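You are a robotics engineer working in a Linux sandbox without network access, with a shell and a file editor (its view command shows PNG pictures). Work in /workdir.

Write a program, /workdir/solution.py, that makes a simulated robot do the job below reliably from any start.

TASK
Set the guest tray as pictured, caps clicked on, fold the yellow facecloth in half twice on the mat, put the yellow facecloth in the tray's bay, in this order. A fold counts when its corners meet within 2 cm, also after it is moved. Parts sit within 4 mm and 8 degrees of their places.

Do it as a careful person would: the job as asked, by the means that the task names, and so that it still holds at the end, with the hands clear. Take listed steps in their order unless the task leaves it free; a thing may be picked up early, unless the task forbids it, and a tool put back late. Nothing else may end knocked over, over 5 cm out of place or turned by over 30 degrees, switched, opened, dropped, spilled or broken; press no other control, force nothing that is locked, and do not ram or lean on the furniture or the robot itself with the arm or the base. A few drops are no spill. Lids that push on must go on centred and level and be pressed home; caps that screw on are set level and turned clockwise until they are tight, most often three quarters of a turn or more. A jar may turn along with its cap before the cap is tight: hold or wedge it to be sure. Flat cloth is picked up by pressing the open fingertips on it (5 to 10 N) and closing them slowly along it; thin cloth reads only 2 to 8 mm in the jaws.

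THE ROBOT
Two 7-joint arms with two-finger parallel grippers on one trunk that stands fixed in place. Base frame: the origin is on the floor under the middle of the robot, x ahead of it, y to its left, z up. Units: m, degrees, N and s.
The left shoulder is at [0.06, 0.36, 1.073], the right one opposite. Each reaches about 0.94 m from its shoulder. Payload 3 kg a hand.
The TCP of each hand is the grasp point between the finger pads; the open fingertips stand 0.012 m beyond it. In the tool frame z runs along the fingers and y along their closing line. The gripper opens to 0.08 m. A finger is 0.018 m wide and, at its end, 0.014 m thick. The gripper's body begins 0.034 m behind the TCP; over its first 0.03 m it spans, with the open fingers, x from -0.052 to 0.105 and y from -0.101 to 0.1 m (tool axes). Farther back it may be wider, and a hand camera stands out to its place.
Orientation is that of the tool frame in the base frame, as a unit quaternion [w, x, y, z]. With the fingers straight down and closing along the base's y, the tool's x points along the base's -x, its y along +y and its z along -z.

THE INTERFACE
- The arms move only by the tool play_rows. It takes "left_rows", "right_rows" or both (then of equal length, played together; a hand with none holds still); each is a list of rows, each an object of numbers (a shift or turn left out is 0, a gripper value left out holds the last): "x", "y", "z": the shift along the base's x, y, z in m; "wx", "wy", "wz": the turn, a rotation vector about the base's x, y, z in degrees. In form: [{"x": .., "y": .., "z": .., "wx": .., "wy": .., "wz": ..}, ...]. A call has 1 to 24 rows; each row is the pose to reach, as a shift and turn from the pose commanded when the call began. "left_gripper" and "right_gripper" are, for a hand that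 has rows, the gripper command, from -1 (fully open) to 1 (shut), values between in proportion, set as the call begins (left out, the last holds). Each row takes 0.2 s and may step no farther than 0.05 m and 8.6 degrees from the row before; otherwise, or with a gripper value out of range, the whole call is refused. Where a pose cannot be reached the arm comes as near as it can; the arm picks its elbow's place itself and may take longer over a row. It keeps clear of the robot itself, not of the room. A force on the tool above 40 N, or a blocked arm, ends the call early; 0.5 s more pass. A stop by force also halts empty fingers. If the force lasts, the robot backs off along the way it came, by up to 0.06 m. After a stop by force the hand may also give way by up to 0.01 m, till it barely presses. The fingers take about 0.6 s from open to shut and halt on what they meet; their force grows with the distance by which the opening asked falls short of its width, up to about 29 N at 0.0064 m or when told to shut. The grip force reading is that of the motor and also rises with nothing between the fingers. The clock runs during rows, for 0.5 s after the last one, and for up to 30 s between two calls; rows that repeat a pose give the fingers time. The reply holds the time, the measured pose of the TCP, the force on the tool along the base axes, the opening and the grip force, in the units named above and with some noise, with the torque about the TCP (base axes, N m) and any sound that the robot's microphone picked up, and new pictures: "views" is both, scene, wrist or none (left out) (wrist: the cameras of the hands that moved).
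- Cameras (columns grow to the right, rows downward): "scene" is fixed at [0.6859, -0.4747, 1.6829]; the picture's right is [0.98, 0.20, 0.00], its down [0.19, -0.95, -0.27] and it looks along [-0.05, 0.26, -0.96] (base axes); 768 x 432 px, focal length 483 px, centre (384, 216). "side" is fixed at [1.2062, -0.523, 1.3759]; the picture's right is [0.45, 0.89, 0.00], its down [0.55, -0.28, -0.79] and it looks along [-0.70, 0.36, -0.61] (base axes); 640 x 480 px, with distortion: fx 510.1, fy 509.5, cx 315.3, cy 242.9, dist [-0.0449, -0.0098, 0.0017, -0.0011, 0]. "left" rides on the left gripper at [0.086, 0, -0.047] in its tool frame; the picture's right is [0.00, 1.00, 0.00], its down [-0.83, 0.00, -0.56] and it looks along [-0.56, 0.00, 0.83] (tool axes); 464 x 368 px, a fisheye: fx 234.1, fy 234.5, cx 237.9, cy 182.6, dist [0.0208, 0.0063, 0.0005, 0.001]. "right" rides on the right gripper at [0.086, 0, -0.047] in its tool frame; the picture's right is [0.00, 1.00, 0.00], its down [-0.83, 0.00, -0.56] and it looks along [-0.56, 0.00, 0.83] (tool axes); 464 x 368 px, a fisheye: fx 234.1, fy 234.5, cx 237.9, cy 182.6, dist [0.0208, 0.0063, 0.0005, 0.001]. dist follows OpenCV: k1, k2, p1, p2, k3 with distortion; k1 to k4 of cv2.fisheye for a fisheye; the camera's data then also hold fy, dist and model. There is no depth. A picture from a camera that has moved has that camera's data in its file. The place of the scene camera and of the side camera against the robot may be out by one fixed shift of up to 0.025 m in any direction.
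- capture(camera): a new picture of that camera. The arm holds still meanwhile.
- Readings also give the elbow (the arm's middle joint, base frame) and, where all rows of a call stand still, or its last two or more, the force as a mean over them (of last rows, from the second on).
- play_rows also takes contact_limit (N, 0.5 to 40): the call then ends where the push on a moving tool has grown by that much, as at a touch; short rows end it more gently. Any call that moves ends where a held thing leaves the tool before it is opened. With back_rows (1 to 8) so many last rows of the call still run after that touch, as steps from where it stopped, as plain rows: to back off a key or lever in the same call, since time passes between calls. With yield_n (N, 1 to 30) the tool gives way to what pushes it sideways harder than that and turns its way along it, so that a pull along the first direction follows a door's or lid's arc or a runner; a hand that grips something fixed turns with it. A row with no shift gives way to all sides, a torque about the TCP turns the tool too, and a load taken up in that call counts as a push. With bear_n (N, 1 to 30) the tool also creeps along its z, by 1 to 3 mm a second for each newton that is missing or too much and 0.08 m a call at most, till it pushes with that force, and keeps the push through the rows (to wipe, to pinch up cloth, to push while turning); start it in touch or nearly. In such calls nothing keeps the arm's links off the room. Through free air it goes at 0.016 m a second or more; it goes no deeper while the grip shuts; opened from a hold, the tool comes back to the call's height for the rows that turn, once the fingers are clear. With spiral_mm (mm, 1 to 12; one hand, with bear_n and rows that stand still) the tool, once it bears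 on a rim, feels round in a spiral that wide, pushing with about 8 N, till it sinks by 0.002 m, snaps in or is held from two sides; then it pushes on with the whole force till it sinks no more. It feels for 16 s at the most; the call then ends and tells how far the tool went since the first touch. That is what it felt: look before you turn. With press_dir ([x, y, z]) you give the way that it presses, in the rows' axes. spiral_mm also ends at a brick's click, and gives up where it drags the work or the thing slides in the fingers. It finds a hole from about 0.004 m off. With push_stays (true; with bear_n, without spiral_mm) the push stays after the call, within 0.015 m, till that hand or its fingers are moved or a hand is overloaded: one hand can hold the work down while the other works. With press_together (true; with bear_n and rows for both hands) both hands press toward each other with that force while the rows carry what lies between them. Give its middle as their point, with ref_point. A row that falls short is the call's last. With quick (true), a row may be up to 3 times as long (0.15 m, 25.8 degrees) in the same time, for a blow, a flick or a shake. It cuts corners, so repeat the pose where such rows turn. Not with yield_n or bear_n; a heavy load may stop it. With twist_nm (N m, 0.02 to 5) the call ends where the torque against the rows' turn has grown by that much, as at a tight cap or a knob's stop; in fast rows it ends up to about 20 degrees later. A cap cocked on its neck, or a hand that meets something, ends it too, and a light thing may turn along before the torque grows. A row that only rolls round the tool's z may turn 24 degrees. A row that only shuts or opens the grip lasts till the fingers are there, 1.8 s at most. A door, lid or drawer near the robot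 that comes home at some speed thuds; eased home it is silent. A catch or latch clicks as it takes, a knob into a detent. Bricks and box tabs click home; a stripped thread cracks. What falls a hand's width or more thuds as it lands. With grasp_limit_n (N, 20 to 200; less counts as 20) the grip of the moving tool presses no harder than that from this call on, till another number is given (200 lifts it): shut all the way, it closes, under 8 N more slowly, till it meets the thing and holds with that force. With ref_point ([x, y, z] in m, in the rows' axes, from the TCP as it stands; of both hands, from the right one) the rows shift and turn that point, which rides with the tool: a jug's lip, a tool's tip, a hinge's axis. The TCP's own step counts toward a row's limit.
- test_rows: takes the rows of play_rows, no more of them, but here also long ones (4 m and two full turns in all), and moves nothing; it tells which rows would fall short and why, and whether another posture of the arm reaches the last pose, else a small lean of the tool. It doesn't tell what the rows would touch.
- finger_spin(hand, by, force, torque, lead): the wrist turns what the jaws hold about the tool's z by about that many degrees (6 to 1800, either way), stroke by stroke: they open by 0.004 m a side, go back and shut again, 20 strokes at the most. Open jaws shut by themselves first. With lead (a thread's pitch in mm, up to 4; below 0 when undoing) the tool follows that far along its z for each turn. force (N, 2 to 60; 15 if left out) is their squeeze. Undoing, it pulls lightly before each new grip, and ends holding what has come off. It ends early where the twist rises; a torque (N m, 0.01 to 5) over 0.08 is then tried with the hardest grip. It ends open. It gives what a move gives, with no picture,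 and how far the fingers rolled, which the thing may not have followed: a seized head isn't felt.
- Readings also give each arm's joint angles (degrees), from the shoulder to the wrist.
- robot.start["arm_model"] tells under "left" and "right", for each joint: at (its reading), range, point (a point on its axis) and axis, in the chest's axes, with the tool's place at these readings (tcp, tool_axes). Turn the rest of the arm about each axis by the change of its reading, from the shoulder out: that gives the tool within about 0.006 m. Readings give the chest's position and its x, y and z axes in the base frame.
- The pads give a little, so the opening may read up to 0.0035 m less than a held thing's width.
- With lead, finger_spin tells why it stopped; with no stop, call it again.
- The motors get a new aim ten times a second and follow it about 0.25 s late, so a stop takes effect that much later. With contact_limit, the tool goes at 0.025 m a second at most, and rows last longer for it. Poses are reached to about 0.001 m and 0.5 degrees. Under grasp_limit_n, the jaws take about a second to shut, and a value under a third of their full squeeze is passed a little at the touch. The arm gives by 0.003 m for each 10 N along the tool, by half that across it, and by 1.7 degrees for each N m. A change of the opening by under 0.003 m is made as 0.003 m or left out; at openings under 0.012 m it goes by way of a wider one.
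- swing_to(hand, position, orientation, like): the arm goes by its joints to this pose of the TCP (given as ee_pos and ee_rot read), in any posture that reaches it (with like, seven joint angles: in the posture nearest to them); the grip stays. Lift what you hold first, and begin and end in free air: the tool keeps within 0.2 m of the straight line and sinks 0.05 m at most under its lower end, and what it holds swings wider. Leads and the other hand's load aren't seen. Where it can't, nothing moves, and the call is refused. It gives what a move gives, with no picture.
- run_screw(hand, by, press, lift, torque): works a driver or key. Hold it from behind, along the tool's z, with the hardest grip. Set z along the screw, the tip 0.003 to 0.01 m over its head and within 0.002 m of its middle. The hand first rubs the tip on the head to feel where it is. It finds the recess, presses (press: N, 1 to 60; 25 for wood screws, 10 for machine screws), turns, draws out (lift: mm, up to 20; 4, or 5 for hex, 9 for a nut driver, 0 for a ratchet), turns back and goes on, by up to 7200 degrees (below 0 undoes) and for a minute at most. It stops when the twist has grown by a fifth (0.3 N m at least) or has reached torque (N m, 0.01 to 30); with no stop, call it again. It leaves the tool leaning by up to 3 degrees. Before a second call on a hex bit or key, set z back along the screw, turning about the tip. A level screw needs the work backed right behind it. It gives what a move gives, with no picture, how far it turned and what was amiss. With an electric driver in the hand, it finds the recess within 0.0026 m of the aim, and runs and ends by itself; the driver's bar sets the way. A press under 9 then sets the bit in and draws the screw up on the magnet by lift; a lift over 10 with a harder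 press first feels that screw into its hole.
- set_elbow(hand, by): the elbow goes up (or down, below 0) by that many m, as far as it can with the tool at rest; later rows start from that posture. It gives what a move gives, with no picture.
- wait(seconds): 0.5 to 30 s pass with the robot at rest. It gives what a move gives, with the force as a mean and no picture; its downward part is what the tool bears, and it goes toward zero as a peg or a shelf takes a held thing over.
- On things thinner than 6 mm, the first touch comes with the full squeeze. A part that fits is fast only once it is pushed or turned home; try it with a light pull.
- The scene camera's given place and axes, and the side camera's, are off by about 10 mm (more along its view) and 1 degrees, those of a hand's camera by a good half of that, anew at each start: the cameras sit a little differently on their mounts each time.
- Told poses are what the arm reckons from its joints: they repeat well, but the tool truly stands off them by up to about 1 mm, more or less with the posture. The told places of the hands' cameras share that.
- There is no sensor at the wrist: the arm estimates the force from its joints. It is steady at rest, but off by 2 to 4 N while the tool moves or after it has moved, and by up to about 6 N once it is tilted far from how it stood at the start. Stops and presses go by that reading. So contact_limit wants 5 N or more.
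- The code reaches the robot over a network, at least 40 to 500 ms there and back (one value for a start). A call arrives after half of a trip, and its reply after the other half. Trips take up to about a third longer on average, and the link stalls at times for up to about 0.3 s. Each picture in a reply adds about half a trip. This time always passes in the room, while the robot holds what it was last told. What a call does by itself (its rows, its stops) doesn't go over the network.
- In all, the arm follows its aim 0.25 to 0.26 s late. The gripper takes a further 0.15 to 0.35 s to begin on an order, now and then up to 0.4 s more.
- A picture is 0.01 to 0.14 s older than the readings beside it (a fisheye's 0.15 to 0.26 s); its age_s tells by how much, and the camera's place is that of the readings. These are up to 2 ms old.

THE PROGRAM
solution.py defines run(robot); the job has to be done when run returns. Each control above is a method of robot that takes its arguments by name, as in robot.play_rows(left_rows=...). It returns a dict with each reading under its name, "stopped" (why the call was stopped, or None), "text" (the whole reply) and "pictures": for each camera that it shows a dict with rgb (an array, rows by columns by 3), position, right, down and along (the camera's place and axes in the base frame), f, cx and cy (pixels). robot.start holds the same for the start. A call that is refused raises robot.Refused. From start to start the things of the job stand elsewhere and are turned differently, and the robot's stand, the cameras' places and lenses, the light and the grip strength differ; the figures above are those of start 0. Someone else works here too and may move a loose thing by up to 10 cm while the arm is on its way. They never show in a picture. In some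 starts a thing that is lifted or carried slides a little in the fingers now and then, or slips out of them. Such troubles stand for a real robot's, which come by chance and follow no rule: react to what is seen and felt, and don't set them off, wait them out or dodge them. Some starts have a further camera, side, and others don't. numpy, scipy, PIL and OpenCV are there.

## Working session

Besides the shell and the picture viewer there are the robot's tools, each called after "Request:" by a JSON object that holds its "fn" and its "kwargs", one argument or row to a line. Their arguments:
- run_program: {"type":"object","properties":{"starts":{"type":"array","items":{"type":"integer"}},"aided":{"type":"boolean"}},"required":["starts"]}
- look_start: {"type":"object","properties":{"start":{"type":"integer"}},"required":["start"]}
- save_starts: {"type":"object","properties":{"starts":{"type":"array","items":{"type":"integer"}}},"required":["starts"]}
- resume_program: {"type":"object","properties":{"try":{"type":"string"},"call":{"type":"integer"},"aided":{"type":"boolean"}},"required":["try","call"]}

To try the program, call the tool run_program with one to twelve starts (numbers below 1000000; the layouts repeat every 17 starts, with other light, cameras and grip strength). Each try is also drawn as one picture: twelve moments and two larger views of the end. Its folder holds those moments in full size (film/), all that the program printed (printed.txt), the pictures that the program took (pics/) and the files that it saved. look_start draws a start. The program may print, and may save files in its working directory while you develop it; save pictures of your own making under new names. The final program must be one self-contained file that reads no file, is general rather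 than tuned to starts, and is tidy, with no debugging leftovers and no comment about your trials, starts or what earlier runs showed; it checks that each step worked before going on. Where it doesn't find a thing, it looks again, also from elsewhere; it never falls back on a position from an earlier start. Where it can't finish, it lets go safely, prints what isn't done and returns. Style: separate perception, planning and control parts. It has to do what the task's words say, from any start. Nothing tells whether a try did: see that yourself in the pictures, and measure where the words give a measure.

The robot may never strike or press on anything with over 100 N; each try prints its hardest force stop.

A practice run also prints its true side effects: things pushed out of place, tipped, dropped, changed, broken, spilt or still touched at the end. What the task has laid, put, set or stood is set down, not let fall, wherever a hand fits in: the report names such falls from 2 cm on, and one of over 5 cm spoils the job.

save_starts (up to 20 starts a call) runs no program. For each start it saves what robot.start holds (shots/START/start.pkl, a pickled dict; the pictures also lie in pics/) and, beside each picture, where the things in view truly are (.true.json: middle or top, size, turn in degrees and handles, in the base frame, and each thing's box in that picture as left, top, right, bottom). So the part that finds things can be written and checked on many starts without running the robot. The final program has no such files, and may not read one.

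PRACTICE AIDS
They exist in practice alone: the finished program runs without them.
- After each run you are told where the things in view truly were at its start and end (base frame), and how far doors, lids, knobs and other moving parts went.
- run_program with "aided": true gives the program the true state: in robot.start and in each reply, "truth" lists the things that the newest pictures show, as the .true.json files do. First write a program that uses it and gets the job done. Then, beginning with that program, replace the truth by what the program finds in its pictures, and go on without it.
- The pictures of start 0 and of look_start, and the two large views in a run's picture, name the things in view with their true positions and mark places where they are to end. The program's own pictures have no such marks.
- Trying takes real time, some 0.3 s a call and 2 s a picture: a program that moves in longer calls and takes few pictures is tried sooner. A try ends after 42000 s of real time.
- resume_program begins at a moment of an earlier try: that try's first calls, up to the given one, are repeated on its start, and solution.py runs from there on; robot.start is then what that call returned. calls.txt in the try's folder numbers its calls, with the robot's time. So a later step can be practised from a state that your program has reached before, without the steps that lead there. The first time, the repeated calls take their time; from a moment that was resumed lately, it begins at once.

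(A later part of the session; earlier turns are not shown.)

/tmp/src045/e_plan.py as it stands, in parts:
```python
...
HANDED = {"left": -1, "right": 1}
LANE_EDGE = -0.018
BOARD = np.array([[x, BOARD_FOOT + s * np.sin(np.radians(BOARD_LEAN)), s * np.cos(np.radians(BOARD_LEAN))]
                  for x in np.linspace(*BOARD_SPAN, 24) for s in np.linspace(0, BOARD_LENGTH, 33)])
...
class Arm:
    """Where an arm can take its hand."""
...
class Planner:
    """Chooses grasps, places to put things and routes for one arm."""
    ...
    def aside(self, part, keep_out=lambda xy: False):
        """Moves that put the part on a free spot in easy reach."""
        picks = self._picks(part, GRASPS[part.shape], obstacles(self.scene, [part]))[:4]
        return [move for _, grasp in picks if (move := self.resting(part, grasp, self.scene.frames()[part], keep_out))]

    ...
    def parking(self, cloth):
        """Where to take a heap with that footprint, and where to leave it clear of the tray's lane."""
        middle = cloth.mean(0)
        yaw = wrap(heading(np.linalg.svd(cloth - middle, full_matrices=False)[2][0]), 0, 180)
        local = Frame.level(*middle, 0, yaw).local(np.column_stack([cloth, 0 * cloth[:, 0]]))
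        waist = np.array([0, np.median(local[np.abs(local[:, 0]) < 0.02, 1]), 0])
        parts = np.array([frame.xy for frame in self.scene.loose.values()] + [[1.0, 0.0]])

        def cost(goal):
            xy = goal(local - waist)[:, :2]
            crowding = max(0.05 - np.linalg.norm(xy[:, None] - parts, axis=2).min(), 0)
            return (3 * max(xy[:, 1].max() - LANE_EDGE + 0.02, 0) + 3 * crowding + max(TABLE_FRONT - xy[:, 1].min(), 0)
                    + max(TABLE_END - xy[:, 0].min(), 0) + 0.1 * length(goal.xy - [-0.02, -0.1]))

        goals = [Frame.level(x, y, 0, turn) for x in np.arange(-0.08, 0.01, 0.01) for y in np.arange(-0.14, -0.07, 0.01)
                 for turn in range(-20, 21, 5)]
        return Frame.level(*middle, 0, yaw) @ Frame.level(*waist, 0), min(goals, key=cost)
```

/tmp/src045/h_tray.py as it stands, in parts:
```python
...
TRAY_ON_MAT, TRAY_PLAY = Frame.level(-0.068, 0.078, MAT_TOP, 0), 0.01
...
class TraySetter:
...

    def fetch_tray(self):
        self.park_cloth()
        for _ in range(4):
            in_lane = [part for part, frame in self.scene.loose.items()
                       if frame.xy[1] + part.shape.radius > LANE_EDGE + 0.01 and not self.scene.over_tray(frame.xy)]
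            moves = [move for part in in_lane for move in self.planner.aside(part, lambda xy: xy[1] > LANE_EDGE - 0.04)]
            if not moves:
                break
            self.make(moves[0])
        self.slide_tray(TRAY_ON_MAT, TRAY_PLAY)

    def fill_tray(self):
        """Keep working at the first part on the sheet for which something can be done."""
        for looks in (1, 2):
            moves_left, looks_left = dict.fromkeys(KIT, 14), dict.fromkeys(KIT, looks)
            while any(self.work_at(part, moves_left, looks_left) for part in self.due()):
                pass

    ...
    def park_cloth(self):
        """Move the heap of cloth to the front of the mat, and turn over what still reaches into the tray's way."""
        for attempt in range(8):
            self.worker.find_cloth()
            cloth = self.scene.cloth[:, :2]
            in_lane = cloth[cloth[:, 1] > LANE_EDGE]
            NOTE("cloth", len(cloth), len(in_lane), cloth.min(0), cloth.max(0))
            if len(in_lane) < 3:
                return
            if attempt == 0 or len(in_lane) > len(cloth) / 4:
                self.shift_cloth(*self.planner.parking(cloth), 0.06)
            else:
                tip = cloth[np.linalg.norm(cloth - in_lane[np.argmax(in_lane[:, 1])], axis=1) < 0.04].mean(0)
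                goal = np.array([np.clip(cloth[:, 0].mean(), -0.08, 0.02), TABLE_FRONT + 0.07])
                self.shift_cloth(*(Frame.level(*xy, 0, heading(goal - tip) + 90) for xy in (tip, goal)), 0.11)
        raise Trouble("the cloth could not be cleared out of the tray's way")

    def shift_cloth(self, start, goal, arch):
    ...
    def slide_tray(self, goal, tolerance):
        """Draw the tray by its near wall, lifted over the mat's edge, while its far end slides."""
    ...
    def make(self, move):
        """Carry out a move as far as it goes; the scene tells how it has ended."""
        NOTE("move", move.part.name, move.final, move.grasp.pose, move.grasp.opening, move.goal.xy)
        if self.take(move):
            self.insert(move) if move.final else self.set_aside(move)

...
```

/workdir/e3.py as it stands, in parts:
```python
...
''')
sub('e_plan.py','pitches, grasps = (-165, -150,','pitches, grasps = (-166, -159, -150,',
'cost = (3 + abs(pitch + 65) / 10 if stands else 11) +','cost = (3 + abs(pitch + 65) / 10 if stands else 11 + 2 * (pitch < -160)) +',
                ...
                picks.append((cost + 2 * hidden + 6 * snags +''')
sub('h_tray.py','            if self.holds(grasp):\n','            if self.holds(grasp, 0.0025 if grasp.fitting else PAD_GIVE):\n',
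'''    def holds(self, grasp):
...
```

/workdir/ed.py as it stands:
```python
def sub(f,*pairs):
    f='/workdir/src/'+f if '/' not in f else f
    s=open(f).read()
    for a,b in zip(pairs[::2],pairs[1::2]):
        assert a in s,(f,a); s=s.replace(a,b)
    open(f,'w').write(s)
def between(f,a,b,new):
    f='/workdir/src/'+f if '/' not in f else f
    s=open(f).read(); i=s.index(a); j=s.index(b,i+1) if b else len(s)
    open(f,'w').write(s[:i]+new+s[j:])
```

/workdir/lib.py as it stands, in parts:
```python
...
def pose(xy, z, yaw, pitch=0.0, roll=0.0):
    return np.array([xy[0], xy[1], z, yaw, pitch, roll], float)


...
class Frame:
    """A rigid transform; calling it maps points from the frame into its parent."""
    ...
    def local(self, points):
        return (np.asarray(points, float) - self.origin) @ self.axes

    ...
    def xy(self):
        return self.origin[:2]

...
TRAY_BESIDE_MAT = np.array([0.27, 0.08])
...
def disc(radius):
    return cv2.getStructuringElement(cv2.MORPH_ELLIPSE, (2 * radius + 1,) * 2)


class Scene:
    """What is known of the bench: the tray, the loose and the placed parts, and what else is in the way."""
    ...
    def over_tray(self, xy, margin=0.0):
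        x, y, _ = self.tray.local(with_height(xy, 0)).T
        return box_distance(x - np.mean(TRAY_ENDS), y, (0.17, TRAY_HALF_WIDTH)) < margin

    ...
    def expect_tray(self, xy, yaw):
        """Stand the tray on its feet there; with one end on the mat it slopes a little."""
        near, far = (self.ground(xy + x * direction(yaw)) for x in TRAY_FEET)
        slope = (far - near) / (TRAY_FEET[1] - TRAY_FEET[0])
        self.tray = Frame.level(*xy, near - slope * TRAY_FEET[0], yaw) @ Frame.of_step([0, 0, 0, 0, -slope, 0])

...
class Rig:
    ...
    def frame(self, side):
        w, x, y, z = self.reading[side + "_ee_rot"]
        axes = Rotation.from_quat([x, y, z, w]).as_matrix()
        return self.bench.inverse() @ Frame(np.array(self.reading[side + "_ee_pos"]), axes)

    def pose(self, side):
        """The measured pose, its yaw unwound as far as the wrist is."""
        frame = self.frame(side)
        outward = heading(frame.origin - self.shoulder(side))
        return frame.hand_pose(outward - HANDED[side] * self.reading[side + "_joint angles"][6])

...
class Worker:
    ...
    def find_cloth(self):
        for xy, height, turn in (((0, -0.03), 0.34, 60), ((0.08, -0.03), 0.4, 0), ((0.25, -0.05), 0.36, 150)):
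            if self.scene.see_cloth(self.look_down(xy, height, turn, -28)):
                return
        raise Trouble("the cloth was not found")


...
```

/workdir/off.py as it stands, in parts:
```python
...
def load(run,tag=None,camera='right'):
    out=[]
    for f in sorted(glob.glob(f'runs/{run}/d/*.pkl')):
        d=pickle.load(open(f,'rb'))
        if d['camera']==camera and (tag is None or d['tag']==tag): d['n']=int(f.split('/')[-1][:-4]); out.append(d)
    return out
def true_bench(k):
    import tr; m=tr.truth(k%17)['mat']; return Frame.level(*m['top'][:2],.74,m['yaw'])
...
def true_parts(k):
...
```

```bash
cd /workdir && cat src/e_plan2.py
```

```text
# ======================================================================================
# Planning: the cloth
# ======================================================================================

PINCH_OPENING, PINCH_HEIGHT = 0.044, 0.018
OVER_BOARD, TOW_LAG = 0.28, 0.095
TOW_LANE = np.array([[-0.17, 0.02, 0.06], [-0.12, 0.017, 0.085], [-0.052, 0.01, 0.085], [0.008, 0.003, 0.05]])
LEAST_SPAN, EDGE_SPAN = 0.15, 0.24
LEAST_SLIDE, SLIDE_GAIN = 0.007, 1.25
LAY_FROM, LAY_TO = np.array([0.22, -0.025, 0.31]), np.array([-0.085, -0.025, 0.032])
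LAY_FROM_ONE, LAY_TO_ONE = (0.24, -0.15), (-0.11, 0.08)


@dataclass(frozen=True)
class Nip:
    """A pinch at the edge of so many layers, so far in.

    The hand tilts for its outer finger to reach under them all, and sweeps inward as it shuts
    so that its inner finger does not draw the top layer out of line.
    Where the fingertips may miss the cloth, they hover over the ground: they would judder along it.
    """
    layers: int
    opening: float
    inset: float
    press: float
    tilt: float = 0.0
    sweep: float = 0.0
    hover: float = 0.0

    @property
    def surface(self):
        return MAT_TOP + self.layers * CLOTH_THICKNESS


@dataclass(frozen=True)
class Stack:
    """The folded cloth on a ground of that height. Its corners meet on the sides at some turns from its open edge.

    For each turn, the aim tells how far beyond the bottom corner the top one is best laid, since the inner layers stand out.
    Corners that are seen up to the fair gap apart will do.
    """
    layers: int
    ground: float
    aims: dict
    fair: float

    @property
    def surface(self):
        return self.ground + self.layers * CLOTH_THICKNESS

    def slides(self, corners):
        """The spots and shifts of the slides that bring the top corners to their aims. Sliding four layers back would ruck them."""
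        for aim, corner in zip(self.aims.values(), corners):
            short = (corner.under[0] - corner.top) @ corner.axes[0] + aim
            if LEAST_SLIDE < (abs(short) if self.layers == 2 else short) < 0.08 / self.layers:
                yield corner.top - [0.03 + np.clip(-short, 0, 0.025), 0.035] @ corner.axes, SLIDE_GAIN * short * corner.axes[0]


@dataclass(frozen=True)
class Fold:
    """A fold in half: the flap travels toward a heading. Each hand is given with the share of the edge that it pinches and its lead.

    It stops short of the other edge by that lead, since the pinched hem unrolls when it is let go.
    The skew lays the flap to the left: the next fold pushes its inner layer out the other way.
    """
    way: float
    hands: tuple
    nip: Nip
    skew: float
    stack: Stack


ONE_LAYER = Nip(1, 0.044, 0.016, 8)
LOOSE_TIP = Nip(1, 0.044, 0.0, 8, hover=0.0025)
BUNCH = Nip(2, 0.06, 0.0, 10, hover=0.002)
TWO_LAYERS = Nip(2, 0.054, 0.016, 12, 9, 0.027)
FOUR_LAYERS = Nip(4, 0.076, 0.027, 12, 10, 0.016)
HALVED = Stack(2, MAT_TOP, {90: -0.003, -90: 0.006}, 0.021)
QUARTERED = Stack(4, MAT_TOP, {-90: -0.002}, 0.0185)
STOWED = Stack(4, TRAY_FLOOR, {-90: -0.005}, 0.019)
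FIRST_FOLD = Fold(180, (("right", 0.085, 0.052), ("left", 0.915, 0.065)), ONE_LAYER, 0.009, HALVED)
SECOND_FOLD = Fold(-90, (("right", 0.52, 0.042),), TWO_LAYERS, 0.0, QUARTERED)


def tilted(hand_pose, way, tilt):
    """The pose, rolled so that the fingers point toward a heading along which the jaws close."""
    return np.array([*hand_pose[:5], tilt * np.sign(wrap(way - hand_pose[3]))])


def side_by_side(middle, z, course, span):
    """Both hands with their cameras outward; course is the heading from the right to the left one."""
    half = span / 2 * direction(course)
    return {"left": pose(middle + half, z, course - 180), "right": pose(middle - half, z, course)}


class ClothPlanner:
    """Chooses where the hands pinch the cloth, and the ways they carry it. A station is a pose for each hand."""

    def __init__(self, scene, arms, left_rest):
        self.scene, self.arms, self.left_rest = scene, arms, left_rest
        self.chance = np.random.default_rng(0)

    def routes(self, stations):
        """The stations as a route for each hand."""
        return {side: [self.arms[side].eased(station[side]) for station in stations] for side in stations[0]}

    def approach(self, poses):
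        """The stations that lead to a pinch: first the right hand stands over its spot, then the left one."""
        over = {side: at_height(hand_pose, OVER_BOARD if len(poses) == 2 else 0.1) for side, hand_pose in poses.items()}
        return [{**over, "left": self.left_rest}] * (len(poses) == 2) + [over, poses]

    def is_clear(self, stations):
        """Whether the hands keep off each other, and off all that stands on the bench, along these stations."""
        points = obstacles(self.scene)
        paths = {side: [step for start, end in zip(route, route[1:]) for step in line(start, end, 4)]
                 for side, route in self.routes(stations).items()}
        for station in (dict(zip(paths, steps)) for steps in zip(*paths.values())):
            for side, hand_pose in station.items():
                others = [self.arms[other].bulk(station[other]) for other in station if other != side]
                if (clearance(self.arms[side], hand_pose, PINCH_OPENING, points) < 0.002
                        or any(clearance(self.arms[side], hand_pose, PINCH_OPENING, bulk) < 0.012 for bulk in others)):
                    return False
        return True

    def pinch(self, side, choices):
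        """The cost and the pose of the easiest of these pinches, leaning if the room or the reach asks for it."""
        planner, points = Planner(self.scene, self.arms[side]), obstacles(self.scene)
        for pitch in (0, -10, 10, -20, 20):
            poses = [hand_pose + [0, 0, 0, 0, pitch, 0] for hand_pose in choices]
            costs = [planner.strain(hand_pose, PINCH_OPENING, points, 0.003) for hand_pose in poses]
            if np.isfinite(min(costs)):
                return (min(costs) + abs(pitch) / 8) / 10, self.arms[side].wound(poses[np.argmin(costs)])
        return np.inf, None

    @staticmethod
    def spot(sight, tip, yaw):
        """The spot nearest to a tip with cloth between the fingers and table under them, and how far off it is."""
        cells = Chart(tip.xy - 0.08, tip.xy + 0.08, 0.002).xy.reshape(-1, 2)
        cells = cells[np.all(cells > np.array([TABLE_END, TABLE_FRONT]) + 0.025, axis=1) & (cells[:, 0] < MAT_HALF[0] + 0.005)]
        cells = cells[sight.covers(cells)]
        jaws = Frame.level(0, 0, 0, yaw)(rectangle(0.006, 0.015, 0))[:, :2]
        costs = (np.linalg.norm(cells - tip.xy - 0.021 * direction(tip.inward), axis=1)
                 + 0.004 * np.sum(~sight.covers(cells[:, None] + jaws), axis=1))
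        return (cells[np.argmin(costs)], costs.min()) if len(cells) else (tip.xy, np.inf)

    def _pair(self, sight, left, right, released):
        """The cost and the poses of pinching these tips with the left and the right hand."""
        course = wrap(heading(left.xy - right.xy), 100)
        (left, left_off), (right, right_off) = (self.spot(sight, tip, course) for tip in (left, right))
        room = min(distance_to_segment(left, self.arms["right"].shoulder[:2], right),
                   distance_to_segment(right, self.arms["left"].shoulder[:2], left))
        if room < 0.13 or length(left - right) < LEAST_SPAN:
            return np.inf, None
        left_cost, left_pose = self.pinch("left", [pose(left, PINCH_HEIGHT, course - 180)])
        right_cost, right_pose = self.pinch("right", [pose(right, PINCH_HEIGHT, course)])
        cost = left_cost + right_cost + 12 * (left_off + right_off) + 5 * max(0.17 - room, 0)
        if not np.isfinite(cost) or abs(right_pose[3] - course) + abs(left_pose[3] - course + 180) > 1:
            return np.inf, None
        if released and max(length(left - released["left"]), length(right - released["right"])) < 0.07:
            cost += 1.0
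        return cost, {"left": left_pose, "right": right_pose}

    def opening_grips(self, sight, doubt, released):
        """Pinches that may open the cloth up, the likeliest first: two corners of one edge if such show.

        The two spots that the hands have just released would only give the same heap again.
        """
        tips = sorted(sight.tips, key=lambda tip: -tip.merit)[:7]
        choices = []
        for tip in tips:
            for other in tips:
                if length(tip.xy - other.xy) > LEAST_SPAN:
                    cost, poses = self._pair(sight, tip, other, released)
                    choices.append((cost - sight.promise(tip, other), poses))
            for yaw in (tip.inward - 90, tip.inward):
                xy, off = self.spot(sight, tip, yaw)
                cost, hand_pose = self.pinch("right", [pose(xy, PINCH_HEIGHT, yaw + turn) for turn in (0, 180)])
                choices.append((cost + 12 * off - tip.merit + 2.2, {"right": hand_pose}))
        choices = [(cost + doubt * self.chance.normal(), poses) for cost, poses in choices if np.isfinite(cost)]
        return [poses for _, poses in sorted(choices, key=lambda choice: choice[0])]

    @staticmethod
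    def hanging(poses):
        """The stations that lift the pinched cloth clear and bring it to where it is laid down from."""
        if len(poses) == 1:
            return [{"right": at_height(poses["right"], 0.2)}, {"right": pose(LAY_FROM_ONE, 0.37, 135)}]
        left, right = poses["left"][:2], poses["right"][:2]
        middle, course = (left + right) / 2, wrap(heading(left - right), 100)
        span = np.clip(0.9 * length(left - right), LEAST_SPAN, EDGE_SPAN - 0.035)
        return [side_by_side(middle + (LAY_FROM[:2] - middle) * k ** 2, LAY_FROM[2] * k ** 0.6, course + (90 - course) * k, span)
                for k in (0.2, 0.4, 0.6, 0.8, 1)]

    @staticmethod
    def stretching(span):
        return [side_by_side(LAY_FROM[:2], LAY_FROM[2], 90, span)]

    @staticmethod
    def laying(span=None):
        """The stations that lay the hanging cloth down, drawing it along a little; from one hand if there is no span."""
        if span is None:
            return [{"right": step} for step in line(pose(LAY_FROM_ONE, 0.37, 135), pose(LAY_TO_ONE, 0.032, 135), 4)]
        return [side_by_side(step[:2], step[2], 90, span) for step in line(LAY_FROM, LAY_TO, 4)]

    def nipping(self, side, edge, share, nip, turns):
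        """The pose for a pinch at that share of an edge, with the hand at one of these turns from the way in, or None."""
        way = heading(edge[1] - edge[0]) + 90
        xy = edge[0] + share * (edge[1] - edge[0]) + nip.inset * direction(way)
        return self.pinch(side, [tilted(pose(xy, nip.surface + FINGERTIP, way + turn), way, nip.tilt) for turn in turns])[1]

    def folding(self, sight, fold, anchors=None):
        """The pinch for a fold and the stations of the arc that carries the flap over, or None if it cannot be made.

        Each hand goes by the corner next to it and the one that this has to meet: the anchors, or else those in the outline.
        """
        edges = sight.edges(fold.way)
        poses, starts, ends = {}, {}, {}
        for side, share, lead in fold.hands:
            poses[side] = self.nipping(side, edges[0], share, fold.nip, [-90 * HANDED[side]] if len(fold.hands) == 2 else [-90, 90])
            if poses[side] is None:
                return None
            corner, goal = anchors or edges[:, round(share)]
            way = heading(goal - corner)
            starts[side] = poses[side] + pose((fold.nip.sweep + 0.008) * direction(way), 0, 0)
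            aside = (starts[side][:2] - corner) @ direction(way + 90) + fold.skew
            xy = Frame.level(*goal, 0, way)([-lead, aside, 0])
            ends[side] = tilted(pose(xy, 2 * fold.nip.surface + 0.014, poses[side][3]), way, -2 * fold.nip.tilt)
        arc = [{side: raised(starts[side] + (ends[side] - starts[side]) * (1 - np.cos(angle)) / 2, 0.085 * np.sin(angle)) for side in poses}
               for angle in np.linspace(0, np.pi, 9)[1:]]
        return poses, arc

    def close_look(self, spot, yaw):
        """The lowest pose from which the right hand can look down on a spot, turned from that yaw only if need be."""
        arm, points = self.arms["right"], obstacles(self.scene)
        for height, turn in product(np.arange(0.14, 0.26, 0.03), sorted(range(-165, 181, 15), key=abs)):
            hand_pose = arm.wound(overhead(spot, height, yaw + turn))
            if (hand_pose is not None and CRAMPED_STRETCH < arm.stretch(hand_pose) < EASY_STRETCH
                    and clearance(arm, hand_pose, FULL_OPENING, points) > 0.012):
                return hand_pose
        return arm.within_reach(overhead(spot, 0.27, yaw))

    def stowing(self, sight):
        """The pinch at the last fold's back and the stations that tow the cloth into the bay, or None.

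        Its open edge trails on the ground all the way: if it hung free, its layers would fan out and get tucked under.
        The hand turns no sooner than the cloth swings in behind it.
        """
        back, _ = sight.edges(SECOND_FOLD.way)
        hand_pose = self.nipping("right", back, 0.5, FOUR_LAYERS, [-90])
        if hand_pose is None:
            return None
        lane = self.scene.tray(TOW_LANE)
        start, corner = (np.array([hand_pose[0], y, lane[0, 2]]) for y in (hand_pose[1], lane[0, 1]))
        bend = [(1 - k) ** 2 * start + 2 * k * (1 - k) * corner + k ** 2 * lane[0] for k in np.linspace(0.15, 0.83, 5)]
        stations, course, last = [], hand_pose[3] - 90, start
        for point, tilt in zip([*bend, *lane], [0] * 7 + [5, 12]):
            course, last = wrap(heading((point - last)[:2] + TOW_LAG * direction(course)), course), point
            stations.append({"right": tilted(pose(point, point[2], course + 90), course, tilt)})
        return {"right": hand_pose}, stations

    def fetching(self, sight):
        """A pinch in the middle of the cloth and the stations that carry it to the middle of the mat, or None."""
        height = PINCH_HEIGHT + self.scene.support(sight.middle) + 2 * CLOTH_THICKNESS
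        hand_pose = self.pinch("right", [pose(sight.middle, height, yaw) for yaw in range(0, 360, 30)])[1]
        if hand_pose is None:
            return None
        stations = [at_height(hand_pose, 0.3), pose((0.06, -0.04), 0.3, hand_pose[3]), pose((-0.03, -0.02), 0.05, hand_pose[3])]
        return {"right": hand_pose}, [{"right": step} for step in stations]
```

```bash
cd /workdir && cat py && sed -n 1,60p lib.py && ls shots | head -50 | tr '\n' ' ' && head -40 smoke2.py && cat build.py
```

```text
#!/bin/bash
cd /workdir; PYTHONPATH=/workdir:$PYTHONPATH exec python "$@"
"""Set the guest tray, fold the facecloth twice on the mat and lay it in the tray's bay.

Everything is reckoned in the bench frame: its origin is on the table top under the middle
of the mat, x runs toward the tray, y toward the instruction board and z up. A hand's pose
is the vector (x, y, z, yaw, pitch, roll) in metres and degrees. At yaw 0 the jaws close
along y and the hand camera looks toward +x; pitch leans the fingers toward the yaw.
"""
from collections import defaultdict
from contextlib import suppress
from dataclasses import dataclass
from functools import cached_property
from itertools import product

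import cv2
import numpy as np
from scipy import ndimage, optimize
from scipy.spatial.transform import Rotation


# ======================================================================================
# Geometry
# ======================================================================================

FINGERS_DOWN = np.diag([-1.0, 1.0, -1.0])


class Trouble(Exception):
    """A step could not be done."""


def wrap(angle, near=0.0, period=360.0):
    """The equivalent of an angle that lies nearest to another."""
    return (angle - near + period / 2) % period - period / 2 + near


def heading(vector):
    return float(np.degrees(np.arctan2(vector[1], vector[0])))


def direction(degrees):
    return np.array([np.cos(np.radians(degrees)), np.sin(np.radians(degrees))]).T


def length(vector):
    return float(np.linalg.norm(vector))


def distance_to_segment(points, start, end):
    shares = np.clip((points - start) @ (end - start) / length(end - start) ** 2, 0, 1)
    return np.linalg.norm(start + np.multiply.outer(shares, end - start) - points, axis=-1)


def with_height(xy, z):
    return np.insert(np.asarray(xy, float), 2, z, axis=-1)


def pose(xy, z, yaw, pitch=0.0, roll=0.0):
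    return np.array([xy[0], xy[1], z, yaw, pitch, roll], float)


0 1 10 11 12 13 14 15 16 2 3 4 5 6 7 8 9 from off import *
import time,pickle
P_={p.name:p for p in KIT}
rng=np.random.default_rng(0)
for k in (0,8,3,9):
    st=pickle.load(open(f'shots/{k}/start.pkl','rb')); b=true_bench(k)
    chest=Frame(np.array(st['chest position']),np.array(st['chest axes']).T); arm=Arm(b.local(chest(st['arm_model']['right']['point'][0])))
    for name,tilt in (('teal bottle',90),('cream bottle',90),('teal cap',180)):
        out=[];t0=time.time()
        for trial in range(8):
            s=Scene(); s.expect_tray(TRAY_ON_MAT.xy,0); s.loose=true_parts(k); P=Planner(s,arm); part=P_[name]
            for p in KIT[:KIT.index(part)]: s.forget(p); s.placed[p]=Frame.level(*p.place,0)
            xy=np.array([(.26,.06),(.1,.06) if part.shape is BOTTLE else (.1,-.05),(-.06,.08),(.42,.08)][trial%4]); way=rng.uniform(0,360)
            A=Rotation.from_euler('ZY',[way,tilt],degrees=True).as_matrix(); f=Frame(np.zeros(3),A); sk=f(part.shape.skin)
            f.origin=np.array([*xy-sk.mean(0)[:2],s.support(xy)+.008*(trial%4==1 and part.shape is BOTTLE)-sk[:,2].min()]); s.loose[part]=f
            mv=P.into_place(part) or P.aside(part) or P.unblock(part)
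            w=wrap(way-arm.outward(xy))
            out.append('%d:'%w+('NONE(%d)'%len(P._picks(part,GRASPS[part.shape],obstacles(s,[part]))) if not mv else '%s%d>%d'%('' if mv[0].part is part else 'o',mv[0].grasp.pose[4],mv[0].goal.tilt)))
        print(k,name,tilt,'%.0fs'%(time.time()-t0),' '.join(out),flush=True)
import sys,glob,re
# build.py [exp file | dev]  -> solution.py ; no argument: the final file without hooks. lib.py is always written
src=''.join(open(f).read() for f in sorted(glob.glob('/workdir/src/*.py')))
open('/workdir/lib.py','w').write(src)
if len(sys.argv)>1: src+="\n\nimport sys; sys.path.insert(0,'/workdir')\nfrom dev import *\nG['Trouble']=Trouble\n"+(open(sys.argv[1]).read() if sys.argv[1]!='dev' else '')
else:
    src=''.join(l for l in src.splitlines(True) if not re.match(r'\s*(NOTE|CHECK|MISS|CLOTH|HOOK|STAGE)\(|\s*self\.debug',l))
    assert not re.search(r'\b(NOTE|CHECK|MISS|CLOTH|HOOK|STAGE)\(',src)
compile(src,'solution.py','exec')
open('/workdir/solution.py','w').write(src)
```

```bash
cd /workdir && sed -n 150,441p src/c_find.py
```

```text
        band = (distance > 0.002) & (distance < 0.008)
        if shape.hollow:
            return contrast((distance < 0) & (distance > -0.004), band | (np.abs(distance + 0.009) < 0.003))
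        return contrast(distance < 0, band)

    images = [view.likeness(part.colour) if part.colour else np.clip(view.white_ridges, 0, 1) for view in views]
    seen = np.mean([chart.of(view, image * (1 - mask), z) for view, image, mask in zip(views, images, masks)], axis=0)
    return chart.matches([(seen, weights)], shape.radius + 0.012, [0] if shape.is_round else np.arange(0, 180, 10), count, shape.half[1])


def search_part(view, part, support):
    """Places in a picture where the part may stand, as (share that fits, frame), the best first.

    support(xy) is the height of what it would stand on.
    """
    fits = [fit_part([view], part, Frame.level(*xy, support(xy), yaw))
            for score, xy, yaw in patches([view], part, BENCH_CHART, min(part.shape.height, 0.062), 3) if score > 0.15]
    return sorted(((share, frame) for frame, share in fits), key=lambda entry: -entry[0])


def postures(shape, point, yaw):
    """Frames in which a shape may have come to rest with a patch of its colour at that point."""
    turns = [(yaw, 0, 0)] + [turn for tilt in (-55, -22, 22, 55) for turn in ((yaw, tilt, 0), (yaw, 0, tilt))]
    if shape.is_round:
        turns += [(way, 90, 0) for way in range(0, 360, 20)]
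    heights = (0.01, 0.064) if shape.label else (shape.height * (1 if shape is DISH else 0.5),)
    return [Frame(point - height * axes[:, 2], axes) for axes in Rotation.from_euler("ZYX", turns, degrees=True).as_matrix()
            for height in heights]


def hollowness(views, part, frame, z):
    """How uneven a round part's end face at that height looks; undecided if it faces no camera."""
    outward = frame.axes[:, 2] * (1 if z else -1)
    sights = [view.frame.origin - frame([0, 0, z]) for view in views]
    facing = [sight @ outward / length(sight) for sight in sights]
    if max(facing) < 0.25:
        return HOLLOW
    view = views[int(np.argmax(facing))]
    pixels = view.project(frame(np.vstack([circle(share * part.shape.radius, z) for share in (0.15, 0.35, 0.55, 0.7)])))
    return np.ptp(np.percentile(view.sample(view.light, pixels, 0), [8, 92]))


def overturned(frame, shape):
    return frame @ Frame.of_step([0, 0, shape.height, 0, np.pi, 0])


def mouth_put_right(views, part, frame):
    """A cap or a pot has the same outline either way round: tell its open end by the hollow."""
    mouth, other = (hollowness(views, part, frame, z) for z in (MOUTH[part.shape], part.shape.height - MOUTH[part.shape]))
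    NOTE("mouth", part.name, mouth, other)
    return frame if mouth >= other else overturned(frame, part.shape)


def search_tumbled(views, part, near, masks):
    """The frame of a part that lies anyhow near a spot, from pictures of several sides, and the share that fits."""
    chart = Chart(near - 0.08, near + 0.08, 0.002)
    _, xy, yaw, z = max(((*patches(views, part, chart, z, 1, masks)[0], z) for z in np.arange(0.01, 0.09, 0.005)),
                        key=lambda patch: patch[0])
    fits = [fit_part(views, part, frame, ANYHOW, (10, 6, 4)) for frame in postures(part.shape, np.array([*xy, z]), yaw)]
    fits = [fit_part(views, part, frame, ANYHOW, (4, 3, 2, 2)) for frame, _ in sorted(fits, key=lambda fit: -fit[1])[:5]]
    frame, share = max(fits, key=lambda fit: fit[1])
    if part.shape in MOUTH:
        frame = mouth_put_right(views, part, frame)
    if part.shape.is_round:
        frame = Frame(frame.origin, Rotation.from_euler("ZY", [heading(frame.axes[:, 2]), frame.tilt], degrees=True).as_matrix())
    return frame, share


def fit_tray(view, frame, hidden=None):
    """Refine where the tray is. Returns its frame and the share of its rims in sight that fits."""
    def rims(_, placed):
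        return [(rim, view.shows(placed(rim)) & (hidden is None or view.sample(hidden, view.project(placed(rim)), 1) == 0))
                for rim in TRAY_RIMS]

    return fit_lines([view], lambda _: view.ridges, rims, frame, (0.01, 0.01, 0, 0, 0, 0.05), (5, 3, 2), ridge=True)


def search_tray(view, support):
    """The tray's likeliest frame in a picture that shows most of it, and the share that fits."""
    chart = Chart((-0.35, -0.25), (0.75, 0.3), 0.003)

    def rims(x, y):
        walls = np.abs(box_distance(np.abs(x) - 0.085, y, (0.085, TRAY_HALF_WIDTH))) < 0.003
        return contrast(walls, np.zeros_like(walls))

    def body(x, y):
        distance = box_distance(x, y, (0.172, TRAY_HALF_WIDTH))
        return contrast(distance < 0, (distance > 0.004) & (distance < 0.02))

    wood = view.likeness("wood")
    layers = [(chart.of(view, wood, TRAY_WALL), body), (chart.of(view, np.clip(view.ridges, 0, 1) * wood, TRAY_WALL), rims)]
    fits = []
    for _, middle, yaw in chart.matches(layers, 0.22, np.arange(-40, 41, 2), 2, 0.02):
        xy = middle - 0.085 * direction(yaw)
        fits.append(fit_tray(view, Frame.level(*xy, support(middle), yaw)))
    return max(fits, key=lambda fit: fit[1])


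def silhouette(view, points):
    """The pixels that the hull of these points covers."""
    mask = np.zeros(view.light.shape, np.uint8)
    cv2.fillConvexPoly(mask, cv2.convexHull(np.round(view.project(points)).astype(np.int32)), 1)
    return mask


def cloth_mask(view):
    """The pixels of the cloth, with its white stripes. Strong light pales it, but never to the tint of wood."""
    redness, yellowness = np.moveaxis(view.chroma - view.grey, 2, 0)
    paled = (redness > -0.07) & (yellowness > np.maximum(0.28 + 2.3 * redness, 0.36))
    yellow = (view.likeness("yellow") > 0.78) | paled
    if yellow.any():
        yellow &= view.light > np.percentile(view.light[yellow], 70) - 0.8
    yellow = cv2.morphologyEx(yellow.astype(np.uint8), cv2.MORPH_OPEN, disc(2))
    count, labels, stats, _ = cv2.connectedComponentsWithStats(cv2.morphologyEx(yellow, cv2.MORPH_CLOSE, disc(9)))
    return labels == 1 + np.argmax(stats[1:, cv2.CC_STAT_AREA]) if count > 1 else labels > 0


def disc(radius):
    return cv2.getStructuringElement(cv2.MORPH_ELLIPSE, (2 * radius + 1,) * 2)


class Scene:
    """What is known of the bench: the tray, the loose and the placed parts, and what else is in the way."""

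    def __init__(self):
        self.tray = None
        self.loose = {}
        self.placed = {}
        self.cloth = np.zeros((0, 3))
        self.clutter = np.zeros((0, 3))

    @staticmethod
    def ground(xy):
        return MAT_TOP * (box_distance(*np.transpose(xy), MAT_HALF) < 0)

    def over_tray(self, xy, margin=0.0):
        x, y, _ = self.tray.local(with_height(xy, 0)).T
        return box_distance(x - np.mean(TRAY_ENDS), y, (0.17, TRAY_HALF_WIDTH)) < margin

    def support(self, xy):
        """The height of the table, the mat or the tray's floor there."""
        return np.where(self.over_tray(xy), TRAY_FLOOR - self.tray.local(with_height(xy, 0)).T[2], self.ground(xy))

    def place_of(self, part):
        """Where a part belongs: in its holder, or squarely on the part that bears it."""
        if part.base in self.placed:
            return self.tray @ self.placed[part.base] @ Frame.level(0, 0, part.place[2] - part.base.place[2], 0)
        return self.tray @ Frame.level(*part.place, 0)

    def frames(self):
        return {**self.loose, **{part: self.tray @ frame for part, frame in self.placed.items()}}

    def expect_tray(self, xy, yaw):
        """Stand the tray on its feet there; with one end on the mat it slopes a little."""
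        near, far = (self.ground(xy + x * direction(yaw)) for x in TRAY_FEET)
        slope = (far - near) / (TRAY_FEET[1] - TRAY_FEET[0])
        self.tray = Frame.level(*xy, near - slope * TRAY_FEET[0], yaw) @ Frame.of_step([0, 0, 0, 0, -slope, 0])

    def covered(self, view, colour=None):
        """The pixels that show the known parts, or those of one colour."""
        mask = np.zeros(view.light.shape, np.uint8)
        for part, frame in self.frames().items():
            if colour in (None, part.colour):
                mask |= silhouette(view, frame(part.shape.skin))
        return mask

    def misleading(self, view, part):
        """The pixels in which something else may be taken for the part."""
        mask = 1 - silhouette(view, WORK_AREA)
        if part.colour in (None, "cream"):
            return mask | self.covered(view) | cloth_mask(view)
        return mask | self.covered(view, part.colour)

    def see_tray(self, view):
        """Update the tray from a picture; tells whether it was found."""
        frame, share = fit_tray(view, self.tray, self.covered(view)) if self.tray else (None, 0.0)
        if share < 0.6:
            frame, share = max((frame, share), search_tray(view, self.ground), key=lambda fit: fit[1])
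        NOTE("tray share", share)
        if share >= 0.45:
            self.expect_tray(frame.xy, frame.yaw)
        return share >= 0.45

    def tray_stays(self, view):
        """Whether a close picture shows the tray where it is thought to be."""
        frame, share = fit_tray(view, self.tray, self.covered(view))
        NOTE("tray stays", share, frame(TRAY_HOLDERS) - self.tray(TRAY_HOLDERS))
        return share > 0.25 and length(frame(TRAY_HOLDERS) - self.tray(TRAY_HOLDERS)) < 0.004

    def see_placed(self, view, part, lenience=0.0):
        """Update a part that should be in its place; tells whether it is. If it is seen beside that, it is loose again."""
        place = self.place_of(part)
        frame, share = fit_part([view], part, place, above=SHOWS_ABOVE[part.shape])
        error = place.inverse() @ frame
        NOTE("see_placed", part.name, share, error.xy, error.yaw)
        if share < SHARE_IN_PLACE[part.shape]:
            return False
        self.forget(part)
        if length(error.xy) < LEEWAY[part.shape] + lenience and abs(error.yaw) < 5:
            self.placed[part] = self.tray.inverse() @ frame
        else:
            self.loose[part] = frame
        return part in self.placed

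    def forget(self, part):
        self.loose.pop(part, None)
        self.placed.pop(part, None)

    def see_cloth(self, view):
        """Update the area that the cloth covers; tells whether it was found."""
        xy = MAT_CHART.xy[MAT_CHART.of(view, cloth_mask(view), 0.015) > 0.5]
        self.cloth = np.column_stack([xy, np.full(len(xy), 0.05)])
        return len(xy) * MAT_CHART.cell ** 2 > 0.008

    def _is_other_part(self, view, part, frame):
        """Whether a match lies on a taller part that is known to be there."""
        middle = tuple(view.project(frame([0, 0, part.shape.height])))
        return any(cv2.pointPolygonTest(cv2.convexHull(view.project(place(other.shape.skin)).astype(np.float32)),
                                        middle, False) > 0
                   for other, place in self.frames().items()
                   if other is not part and other.shape.height > 1.5 * part.shape.height and other.colour == part.colour)

    def _find(self, view, part):
        """The part's best match in a picture, as (share that fits, frame), or None."""
        if part in self.loose and view.shows(self.loose[part].origin):
            frame, share = fit_part([view], part, self.loose[part])
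            if share >= 0.75 * part.shape.sure and length(frame.xy - self.loose[part].xy) < (0.008 if share >= part.shape.sure else 0.004):
                return share, frame
        matches = [(share, frame) for share, frame in search_part(view, part, self.support)
                   if share >= part.shape.sure and not self._is_other_part(view, part, frame)]
        return matches[0] if matches else None

    def survey(self, views):
        """Find all parts that are not placed anew, each from the picture that shows it best."""
        self.loose = {}
        for part in KIT:
            matches = [(share - 0.5 * length(frame.xy - view.frame.xy), frame) for view in views
                       if part not in self.placed and (match := self._find(view, part)) for share, frame in [match]]
            if matches:
                self.loose[part] = max(matches, key=lambda match: match[0])[1]
        self.clutter = np.vstack([self._clutter(view, views) for view in views])

    def see_part(self, view, part):
        """Update a loose part from a picture; tells whether it was found."""
        match = self._find(view, part)
        if match:
            self.loose[part] = match[1]
        return match is not None

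    def suspects(self, views, part):
        """Spots where something like the part shows, the likeliest first."""
        spots = [self.loose.pop(part).xy] if part in self.loose else []
        found = [patch for view in views for z in (0.02, 0.045)
                 for patch in patches([view], part, BENCH_CHART, z, 3, [self.misleading(view, part)])]
        for score, xy, _ in sorted(found, key=lambda patch: -patch[0]):
            if score > 0.15 and all(length(xy - spot) > 0.06 for spot in spots):
                spots.append(xy)
        return spots

    def see_tumbled(self, views, part, near):
        """Update a part that may lie anyhow near a spot; tells whether it was found."""
        frame, share = search_tumbled(views, part, near, [self.misleading(view, part) for view in views])
        NOTE("M tumbled", part.name, round(share, 2), frame.origin.round(3), round(frame.tilt))
        middle = frame([0, 0, part.shape.height / 2])
        standing = Frame.level(*middle[:2], self.support(middle[:2]), frame.yaw)
        if not UPRIGHT < frame.tilt < OVERTURNED and abs(standing.local(middle)[2] - part.shape.height / 2) < 0.003:
            frame = fit_part(views, part, standing)[0] if frame.tilt < 90 else overturned(standing, part.shape)
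        if share >= 0.95 * part.shape.sure and -0.004 < frame(part.shape.skin)[:, 2].min() < 0.06:
            self.loose[part] = frame
        return part in self.loose

    def see_changes(self, view):
        """Update the loose parts that have plainly been moved."""
        for part in self.loose:
            match = self._find(view, part)
            if match and match[0] > max(0.85, part.shape.sure) and length(match[1].xy - self.loose[part].xy) > 0.008:
                NOTE("moved", part.name, match[0], self.loose[part].xy, match[1].xy)
                self.loose[part] = match[1]

    def _clutter(self, view, views):
        """Points on the edges of unknown things, for the cells that this picture sees most steeply."""
        known = silhouette(view, self.tray(np.vstack(TRAY_RIMS + [TRAY_RIMS[k] * [1, 1, 0] for k in (0, 1)])))
        for part, frame in self.loose.items():
            known |= silhouette(view, frame(part.shape.skin))
        smooth = cv2.GaussianBlur(view.light, (0, 0), 0.8)
        edges = np.hypot(cv2.Sobel(smooth, -1, 1, 0), cv2.Sobel(smooth, -1, 0, 1)) > 0.42
        chart = BENCH_CHART.of(view, edges & (cv2.dilate(known, disc(6)) == 0), 0.015) > 0.5
        chart = cv2.morphologyEx(cv2.morphologyEx(chart.astype(np.uint8), cv2.MORPH_CLOSE, disc(6)), cv2.MORPH_OPEN, disc(3))
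        xy = BENCH_CHART.xy[chart > 0]
        steepest = np.argmin([np.linalg.norm(xy - other.frame.xy, axis=1) for other in views], axis=0) == views.index(view)
        xy = xy[steepest & (xy[:, 0] > MAT_HALF[0] + 0.03) & (xy[:, 1] > TABLE_FRONT + 0.015) & (xy[:, 1] < 0.16)]
        return np.vstack([np.column_stack([xy[::3], np.full(len(xy[::3]), z)]) for z in (0.008, 0.022)])
```

```bash
cd /workdir && cat off.py && cat > a41.py <<'E'
from off import *
import pickle,json,glob
for k in range(17):
    ps=true_parts(k)
    near=sorted(((f.xy[0]-p.shape.radius,p.name,f.xy.round(3).tolist()) for p,f in ps.items()))[:2]
    print(k,[(round(a,3),b,c) for a,b,c in near])
E
./py a41.py
```

```text
"offline helpers"
import glob,pickle,numpy as np,cv2,importlib,sys
import lib; from lib import *
def load(run,tag=None,camera='right'):
    out=[]
    for f in sorted(glob.glob(f'runs/{run}/d/*.pkl')):
        d=pickle.load(open(f,'rb'))
        if d['camera']==camera and (tag is None or d['tag']==tag): d['n']=int(f.split('/')[-1][:-4]); out.append(d)
    return out
def true_bench(k):
    import tr; m=tr.truth(k%17)['mat']; return Frame.level(*m['top'][:2],.74,m['yaw'])
def ortho(v,xr,yr,z,res=.0005,img=None,frame=None):
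    X,Y=np.meshgrid(np.arange(xr[0],xr[1],res),np.arange(yr[1],yr[0],-res)); P=np.stack([X,Y,X*0+z],-1)
    if frame is not None: P=frame(P)
    uv=v.project(P).astype(np.float32); return cv2.remap(v.rgb if img is None else img,uv[...,0],uv[...,1],cv2.INTER_CUBIC)
def tile(ims,cols,name='v/a.png',labels=None):
    H=max(i.shape[0] for i in ims); W=max(i.shape[1] for i in ims); out=np.zeros((H*-(-len(ims)//cols),W*cols,3),np.uint8)
    for k,i in enumerate(ims):
        if i.dtype!=np.uint8: i=np.clip(i*255,0,255).astype(np.uint8)
        if i.ndim==2: i=np.dstack([i]*3)
        i=i.copy()
        if labels: cv2.putText(i,str(labels[k]),(3,12),0,.42,(0,0,0),3); cv2.putText(i,str(labels[k]),(3,12),0,.42,(255,255,0),1)
        out[k//cols*H:k//cols*H+i.shape[0],k%cols*W:k%cols*W+i.shape[1]]=i
    cv2.imwrite(name,out[:,:,::-1])
NAMES={'teal bottle':'shampoo bottle','pink bottle':'lotion bottle','cream bottle':'shower gel bottle','orange bottle':'bath oil bottle','soap':'guest soap'}
def true_parts(k):
    import json; b=true_bench(k); out={}
    for c in('scene','side'):
        T=json.load(open(f'/workdir/shots/{k%17}/pics/000_{c}.true.json'))['things']; caps=[x for x in T if x['name']=='bottle cap']
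        for p in KIT:
            if p.shape is CAP: t=[caps[KIT.index(p)-4]] if len(caps)==4 else []
            else: t=[x for x in T if x['name']==NAMES.get(p.name,p.name)]
            if t: out.setdefault(p,Frame.level(*b.local(t[0]['centre'])[:2],0,t[0]['yaw']-b.yaw))
    return out
np.set_printoptions(suppress=True,precision=2,linewidth=200)

def view_of(d):
    m=d['mounts'].get(d['camera']); return View(d['picture'],Frame(*d['bench']),m and Frame(*m),d['greys'].get(d['camera']))
def cap(run,n):
    d=pickle.load(open(glob.glob(f'/workdir/runs/{run}/d/{n:03d}.pkl')[0],'rb')); d['n']=n; return d
lib.NOTE=lambda *a:None
0 [(np.float64(0.138), 'teal cap', [0.15, -0.173]), (np.float64(0.167), 'orange bottle', [0.182, -0.055])]
1 [(np.float64(0.18), 'orange bottle', [0.195, -0.069]), (np.float64(0.184), 'teal cap', [0.196, -0.122])]
2 [(np.float64(0.175), 'teal cap', [0.187, -0.184]), (np.float64(0.18), 'orange bottle', [0.195, -0.047])]
3 [(np.float64(0.151), 'orange cap', [0.163, -0.173]), (np.float64(0.151), 'orange bottle', [0.166, -0.049])]
4 [(np.float64(0.142), 'pink bottle', [0.157, -0.184]), (np.float64(0.152), 'orange bottle', [0.167, -0.042])]
5 [(np.float64(0.177), 'teal bottle', [0.192, -0.098]), (np.float64(0.18), 'orange bottle', [0.195, -0.166])]
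6 [(np.float64(0.112), 'teal cap', [0.124, -0.192]), (np.float64(0.184), 'teal bottle', [0.199, -0.045])]
7 [(np.float64(0.129), 'cream cap', [0.141, -0.174]), (np.float64(0.157), 'orange bottle', [0.172, -0.086])]
8 [(np.float64(0.156), 'teal cap', [0.168, -0.179]), (np.float64(0.157), 'cream cap', [0.169, -0.106])]
9 [(np.float64(0.17), 'pink cap', [0.182, -0.193]), (np.float64(0.187), 'teal cap', [0.199, -0.13])]
10 [(np.float64(0.144), 'orange cap', [0.156, -0.194]), (np.float64(0.16), 'orange bottle', [0.175, -0.088])]
11 [(np.float64(0.138), 'cream cap', [0.15, -0.175]), (np.float64(0.162), 'orange bottle', [0.177, -0.039])]
12 [(np.float64(0.136), 'pink cap', [0.148, -0.18]), (np.float64(0.184), 'orange cap', [0.196, -0.18])]
13 [(np.float64(0.131), 'orange bottle', [0.146, -0.196]), (np.float64(0.18), 'cream bottle', [0.195, -0.139])]
14 [(np.float64(0.171), 'orange bottle', [0.186, -0.098]), (np.float64(0.194), 'cream cap', [0.206, -0.151])]
15 [(np.float64(0.112), 'teal bottle', [0.127, -0.187]), (np.float64(0.164), 'orange bottle', [0.179, -0.041])]
16 [(np.float64(0.057), 'orange cap', [0.069, -0.187]), (np.float64(0.155), 'orange bottle', [0.17, -0.074])]
```

```bash
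cd /workdir && rm -rf /tmp/src048 && cp -r src /tmp/src048 && cat > e5.py <<'E'
from ed import *
between('h_tray.py','    def fetch_tray(self):','    def fill_tray','''    def fetch_tray(self):
        self.worker.find_cloth()
        self.clear_away(lambda xy, radius: xy[0] - radius < PARKING_END)
        self.park_cloth()
        self.clear_away(lambda xy, radius: xy[1] + radius > LANE_EDGE + 0.01)
        self.slide_tray(TRAY_ON_MAT, TRAY_PLAY)

    def clear_away(self, reaches_in):
        """Put aside the loose parts that reach into an area, told by a test for a disc."""
        for _ in range(4):
            in_way = [part for part, frame in self.scene.loose.items() if reaches_in(frame.xy, part.shape.radius) and not self.scene.over_tray(frame.xy)]
            moves = [move for part in in_way for move in self.planner.aside(part, lambda xy: reaches_in(xy, 0.05) or xy[1] > LANE_EDGE - 0.04)]
            if not moves:
                break
            self.make(moves[0])

''')
sub('h_tray.py','''        for attempt in range(8):
            self.worker.find_cloth()
            cloth = self.scene.cloth[:, :2]
''','''        for attempt in range(8):
            cloth = self.scene.cloth[:, :2]
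''','''for xy in (tip, goal)), 0.11)
''','''for xy in (tip, goal)), 0.11)
            self.worker.find_cloth()
''')
sub('e_plan.py','LANE_EDGE = -0.018\n','LANE_EDGE, PARKING_END = -0.018, 0.1\n',
'''        parts = np.array([frame.xy for frame in self.scene.loose.values()] + [[1.0, 0.0]])
''','''        parts = np.array([frame.xy for frame in self.scene.loose.values()] + [[1.0, 0.0]])
        reach = np.linalg.norm(local - waist, axis=1).max()
''','''            crowding = max(0.05 - np.linalg.norm(xy[:, None] - parts, axis=2).min(), 0)
''','''            crowding = max(reach + 0.04 - np.linalg.norm(parts - goal.xy, axis=1).min(), 0)
''')
E
./py e5.py && python build.py >/dev/null && cat > a41.py <<'E'
from off import *
import pickle,json,glob
for k in (16,6,15):
    st=pickle.load(open(f'shots/{k}/start.pkl','rb')); b=true_bench(k)
    chest=Frame(np.array(st['chest position']),np.array(st['chest axes']).T); arm=Arm(b.local(chest(st['arm_model']['right']['point'][0])))
    s=Scene(); s.expect_tray(TRAY_BESIDE_MAT,0); s.loose=true_parts(k); P=Planner(s,arm)
    r=lambda xy, radius: xy[0] - radius < (PARKING_END if k==16 else .12)
    for p,f in s.loose.items():
        if r(f.xy,p.shape.radius):
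            mv=P.aside(p,lambda xy: r(xy,.05) or xy[1]>LANE_EDGE-.04)
            print(k,p.name,[(m.goal.xy,m.grasp.pose[3:]) for m in mv])
            mv=P.aside(p,lambda xy: r(xy,.05) or (xy[1]>LANE_EDGE-.04 and not s.over_tray(xy)))
            print(k,p.name,[(m.goal.xy,m.grasp.pose[3:]) for m in mv])
    print({p.name:f.xy for p,f in s.loose.items()})
E
./py a41.py
```

```text
16 orange cap []
16 orange cap [(array([0.23, 0.08]), array([60.,  0.,  0.])), (array([0.23, 0.08]), array([45.,  0.,  0.])), (array([0.23, 0.08]), array([90.,  0.,  0.]))]
{'teal bottle': array([ 0.24, -0.05]), 'pink bottle': array([ 0.3 , -0.04]), 'cream bottle': array([ 0.49, -0.2 ]), 'orange bottle': array([ 0.17, -0.07]), 'teal cap': array([ 0.33, -0.16]), 'pink cap': array([ 0.22, -0.12]), 'cream cap': array([ 0.23, -0.17]), 'orange cap': array([ 0.07, -0.19]), 'soap dish': array([ 0.49, -0.06]), 'soap rest': array([ 0.47, -0.13]), 'soap': array([ 0.39, -0.13]), 'cotton pot': array([ 0.38, -0.06]), 'pot lid': array([ 0.29, -0.11])}
6 teal cap []
6 teal cap [(array([0.23, 0.12]), array([45.,  0.,  0.])), (array([0.23, 0.12]), array([30.,  0.,  0.])), (array([0.23, 0.12]), array([15.,  0.,  0.])), (array([0.23, 0.12]), array([0., 0., 0.]))]
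{'teal bottle': array([ 0.2 , -0.04]), 'pink bottle': array([ 0.21, -0.16]), 'cream bottle': array([ 0.42, -0.06]), 'orange bottle': array([ 0.26, -0.05]), 'teal cap': array([ 0.12, -0.19]), 'pink cap': array([ 0.28, -0.15]), 'cream cap': array([ 0.22, -0.1 ]), 'orange cap': array([ 0.35, -0.05]), 'soap dish': array([ 0.52, -0.07]), 'soap rest': array([ 0.5 , -0.13]), 'soap': array([ 0.42, -0.17]), 'cotton pot': array([ 0.36, -0.11]), 'pot lid': array([ 0.33, -0.17])}
15 teal bottle [(array([ 0.28, -0.14]), array([210.,   0.,   0.])), (array([ 0.28, -0.14]), array([225.,   0.,   0.])), (array([ 0.28, -0.14]), array([195.,   0.,   0.])), (array([ 0.28, -0.14]), array([240.,   0.,   0.]))]
15 teal bottle [(array([ 0.28, -0.14]), array([210.,   0.,   0.])), (array([ 0.28, -0.14]), array([225.,   0.,   0.])), (array([ 0.28, -0.14]), array([195.,   0.,   0.])), (array([ 0.28, -0.14]), array([240.,   0.,   0.]))]
{'teal bottle': array([ 0.13, -0.19]), 'pink bottle': array([ 0.29, -0.08]), 'cream bottle': array([ 0.35, -0.08]), 'orange bottle': array([ 0.18, -0.04]), 'teal cap': array([ 0.18, -0.17]), 'pink cap': array([ 0.23, -0.17]), 'cream cap': array([ 0.19, -0.12]), 'orange cap': array([ 0.24, -0.11]), 'soap dish': array([ 0.52, -0.07]), 'soap rest': array([ 0.49, -0.15]), 'soap': array([ 0.41, -0.16]), 'cotton pot': array([ 0.41, -0.05]), 'pot lid': array([ 0.34, -0.16])}
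```

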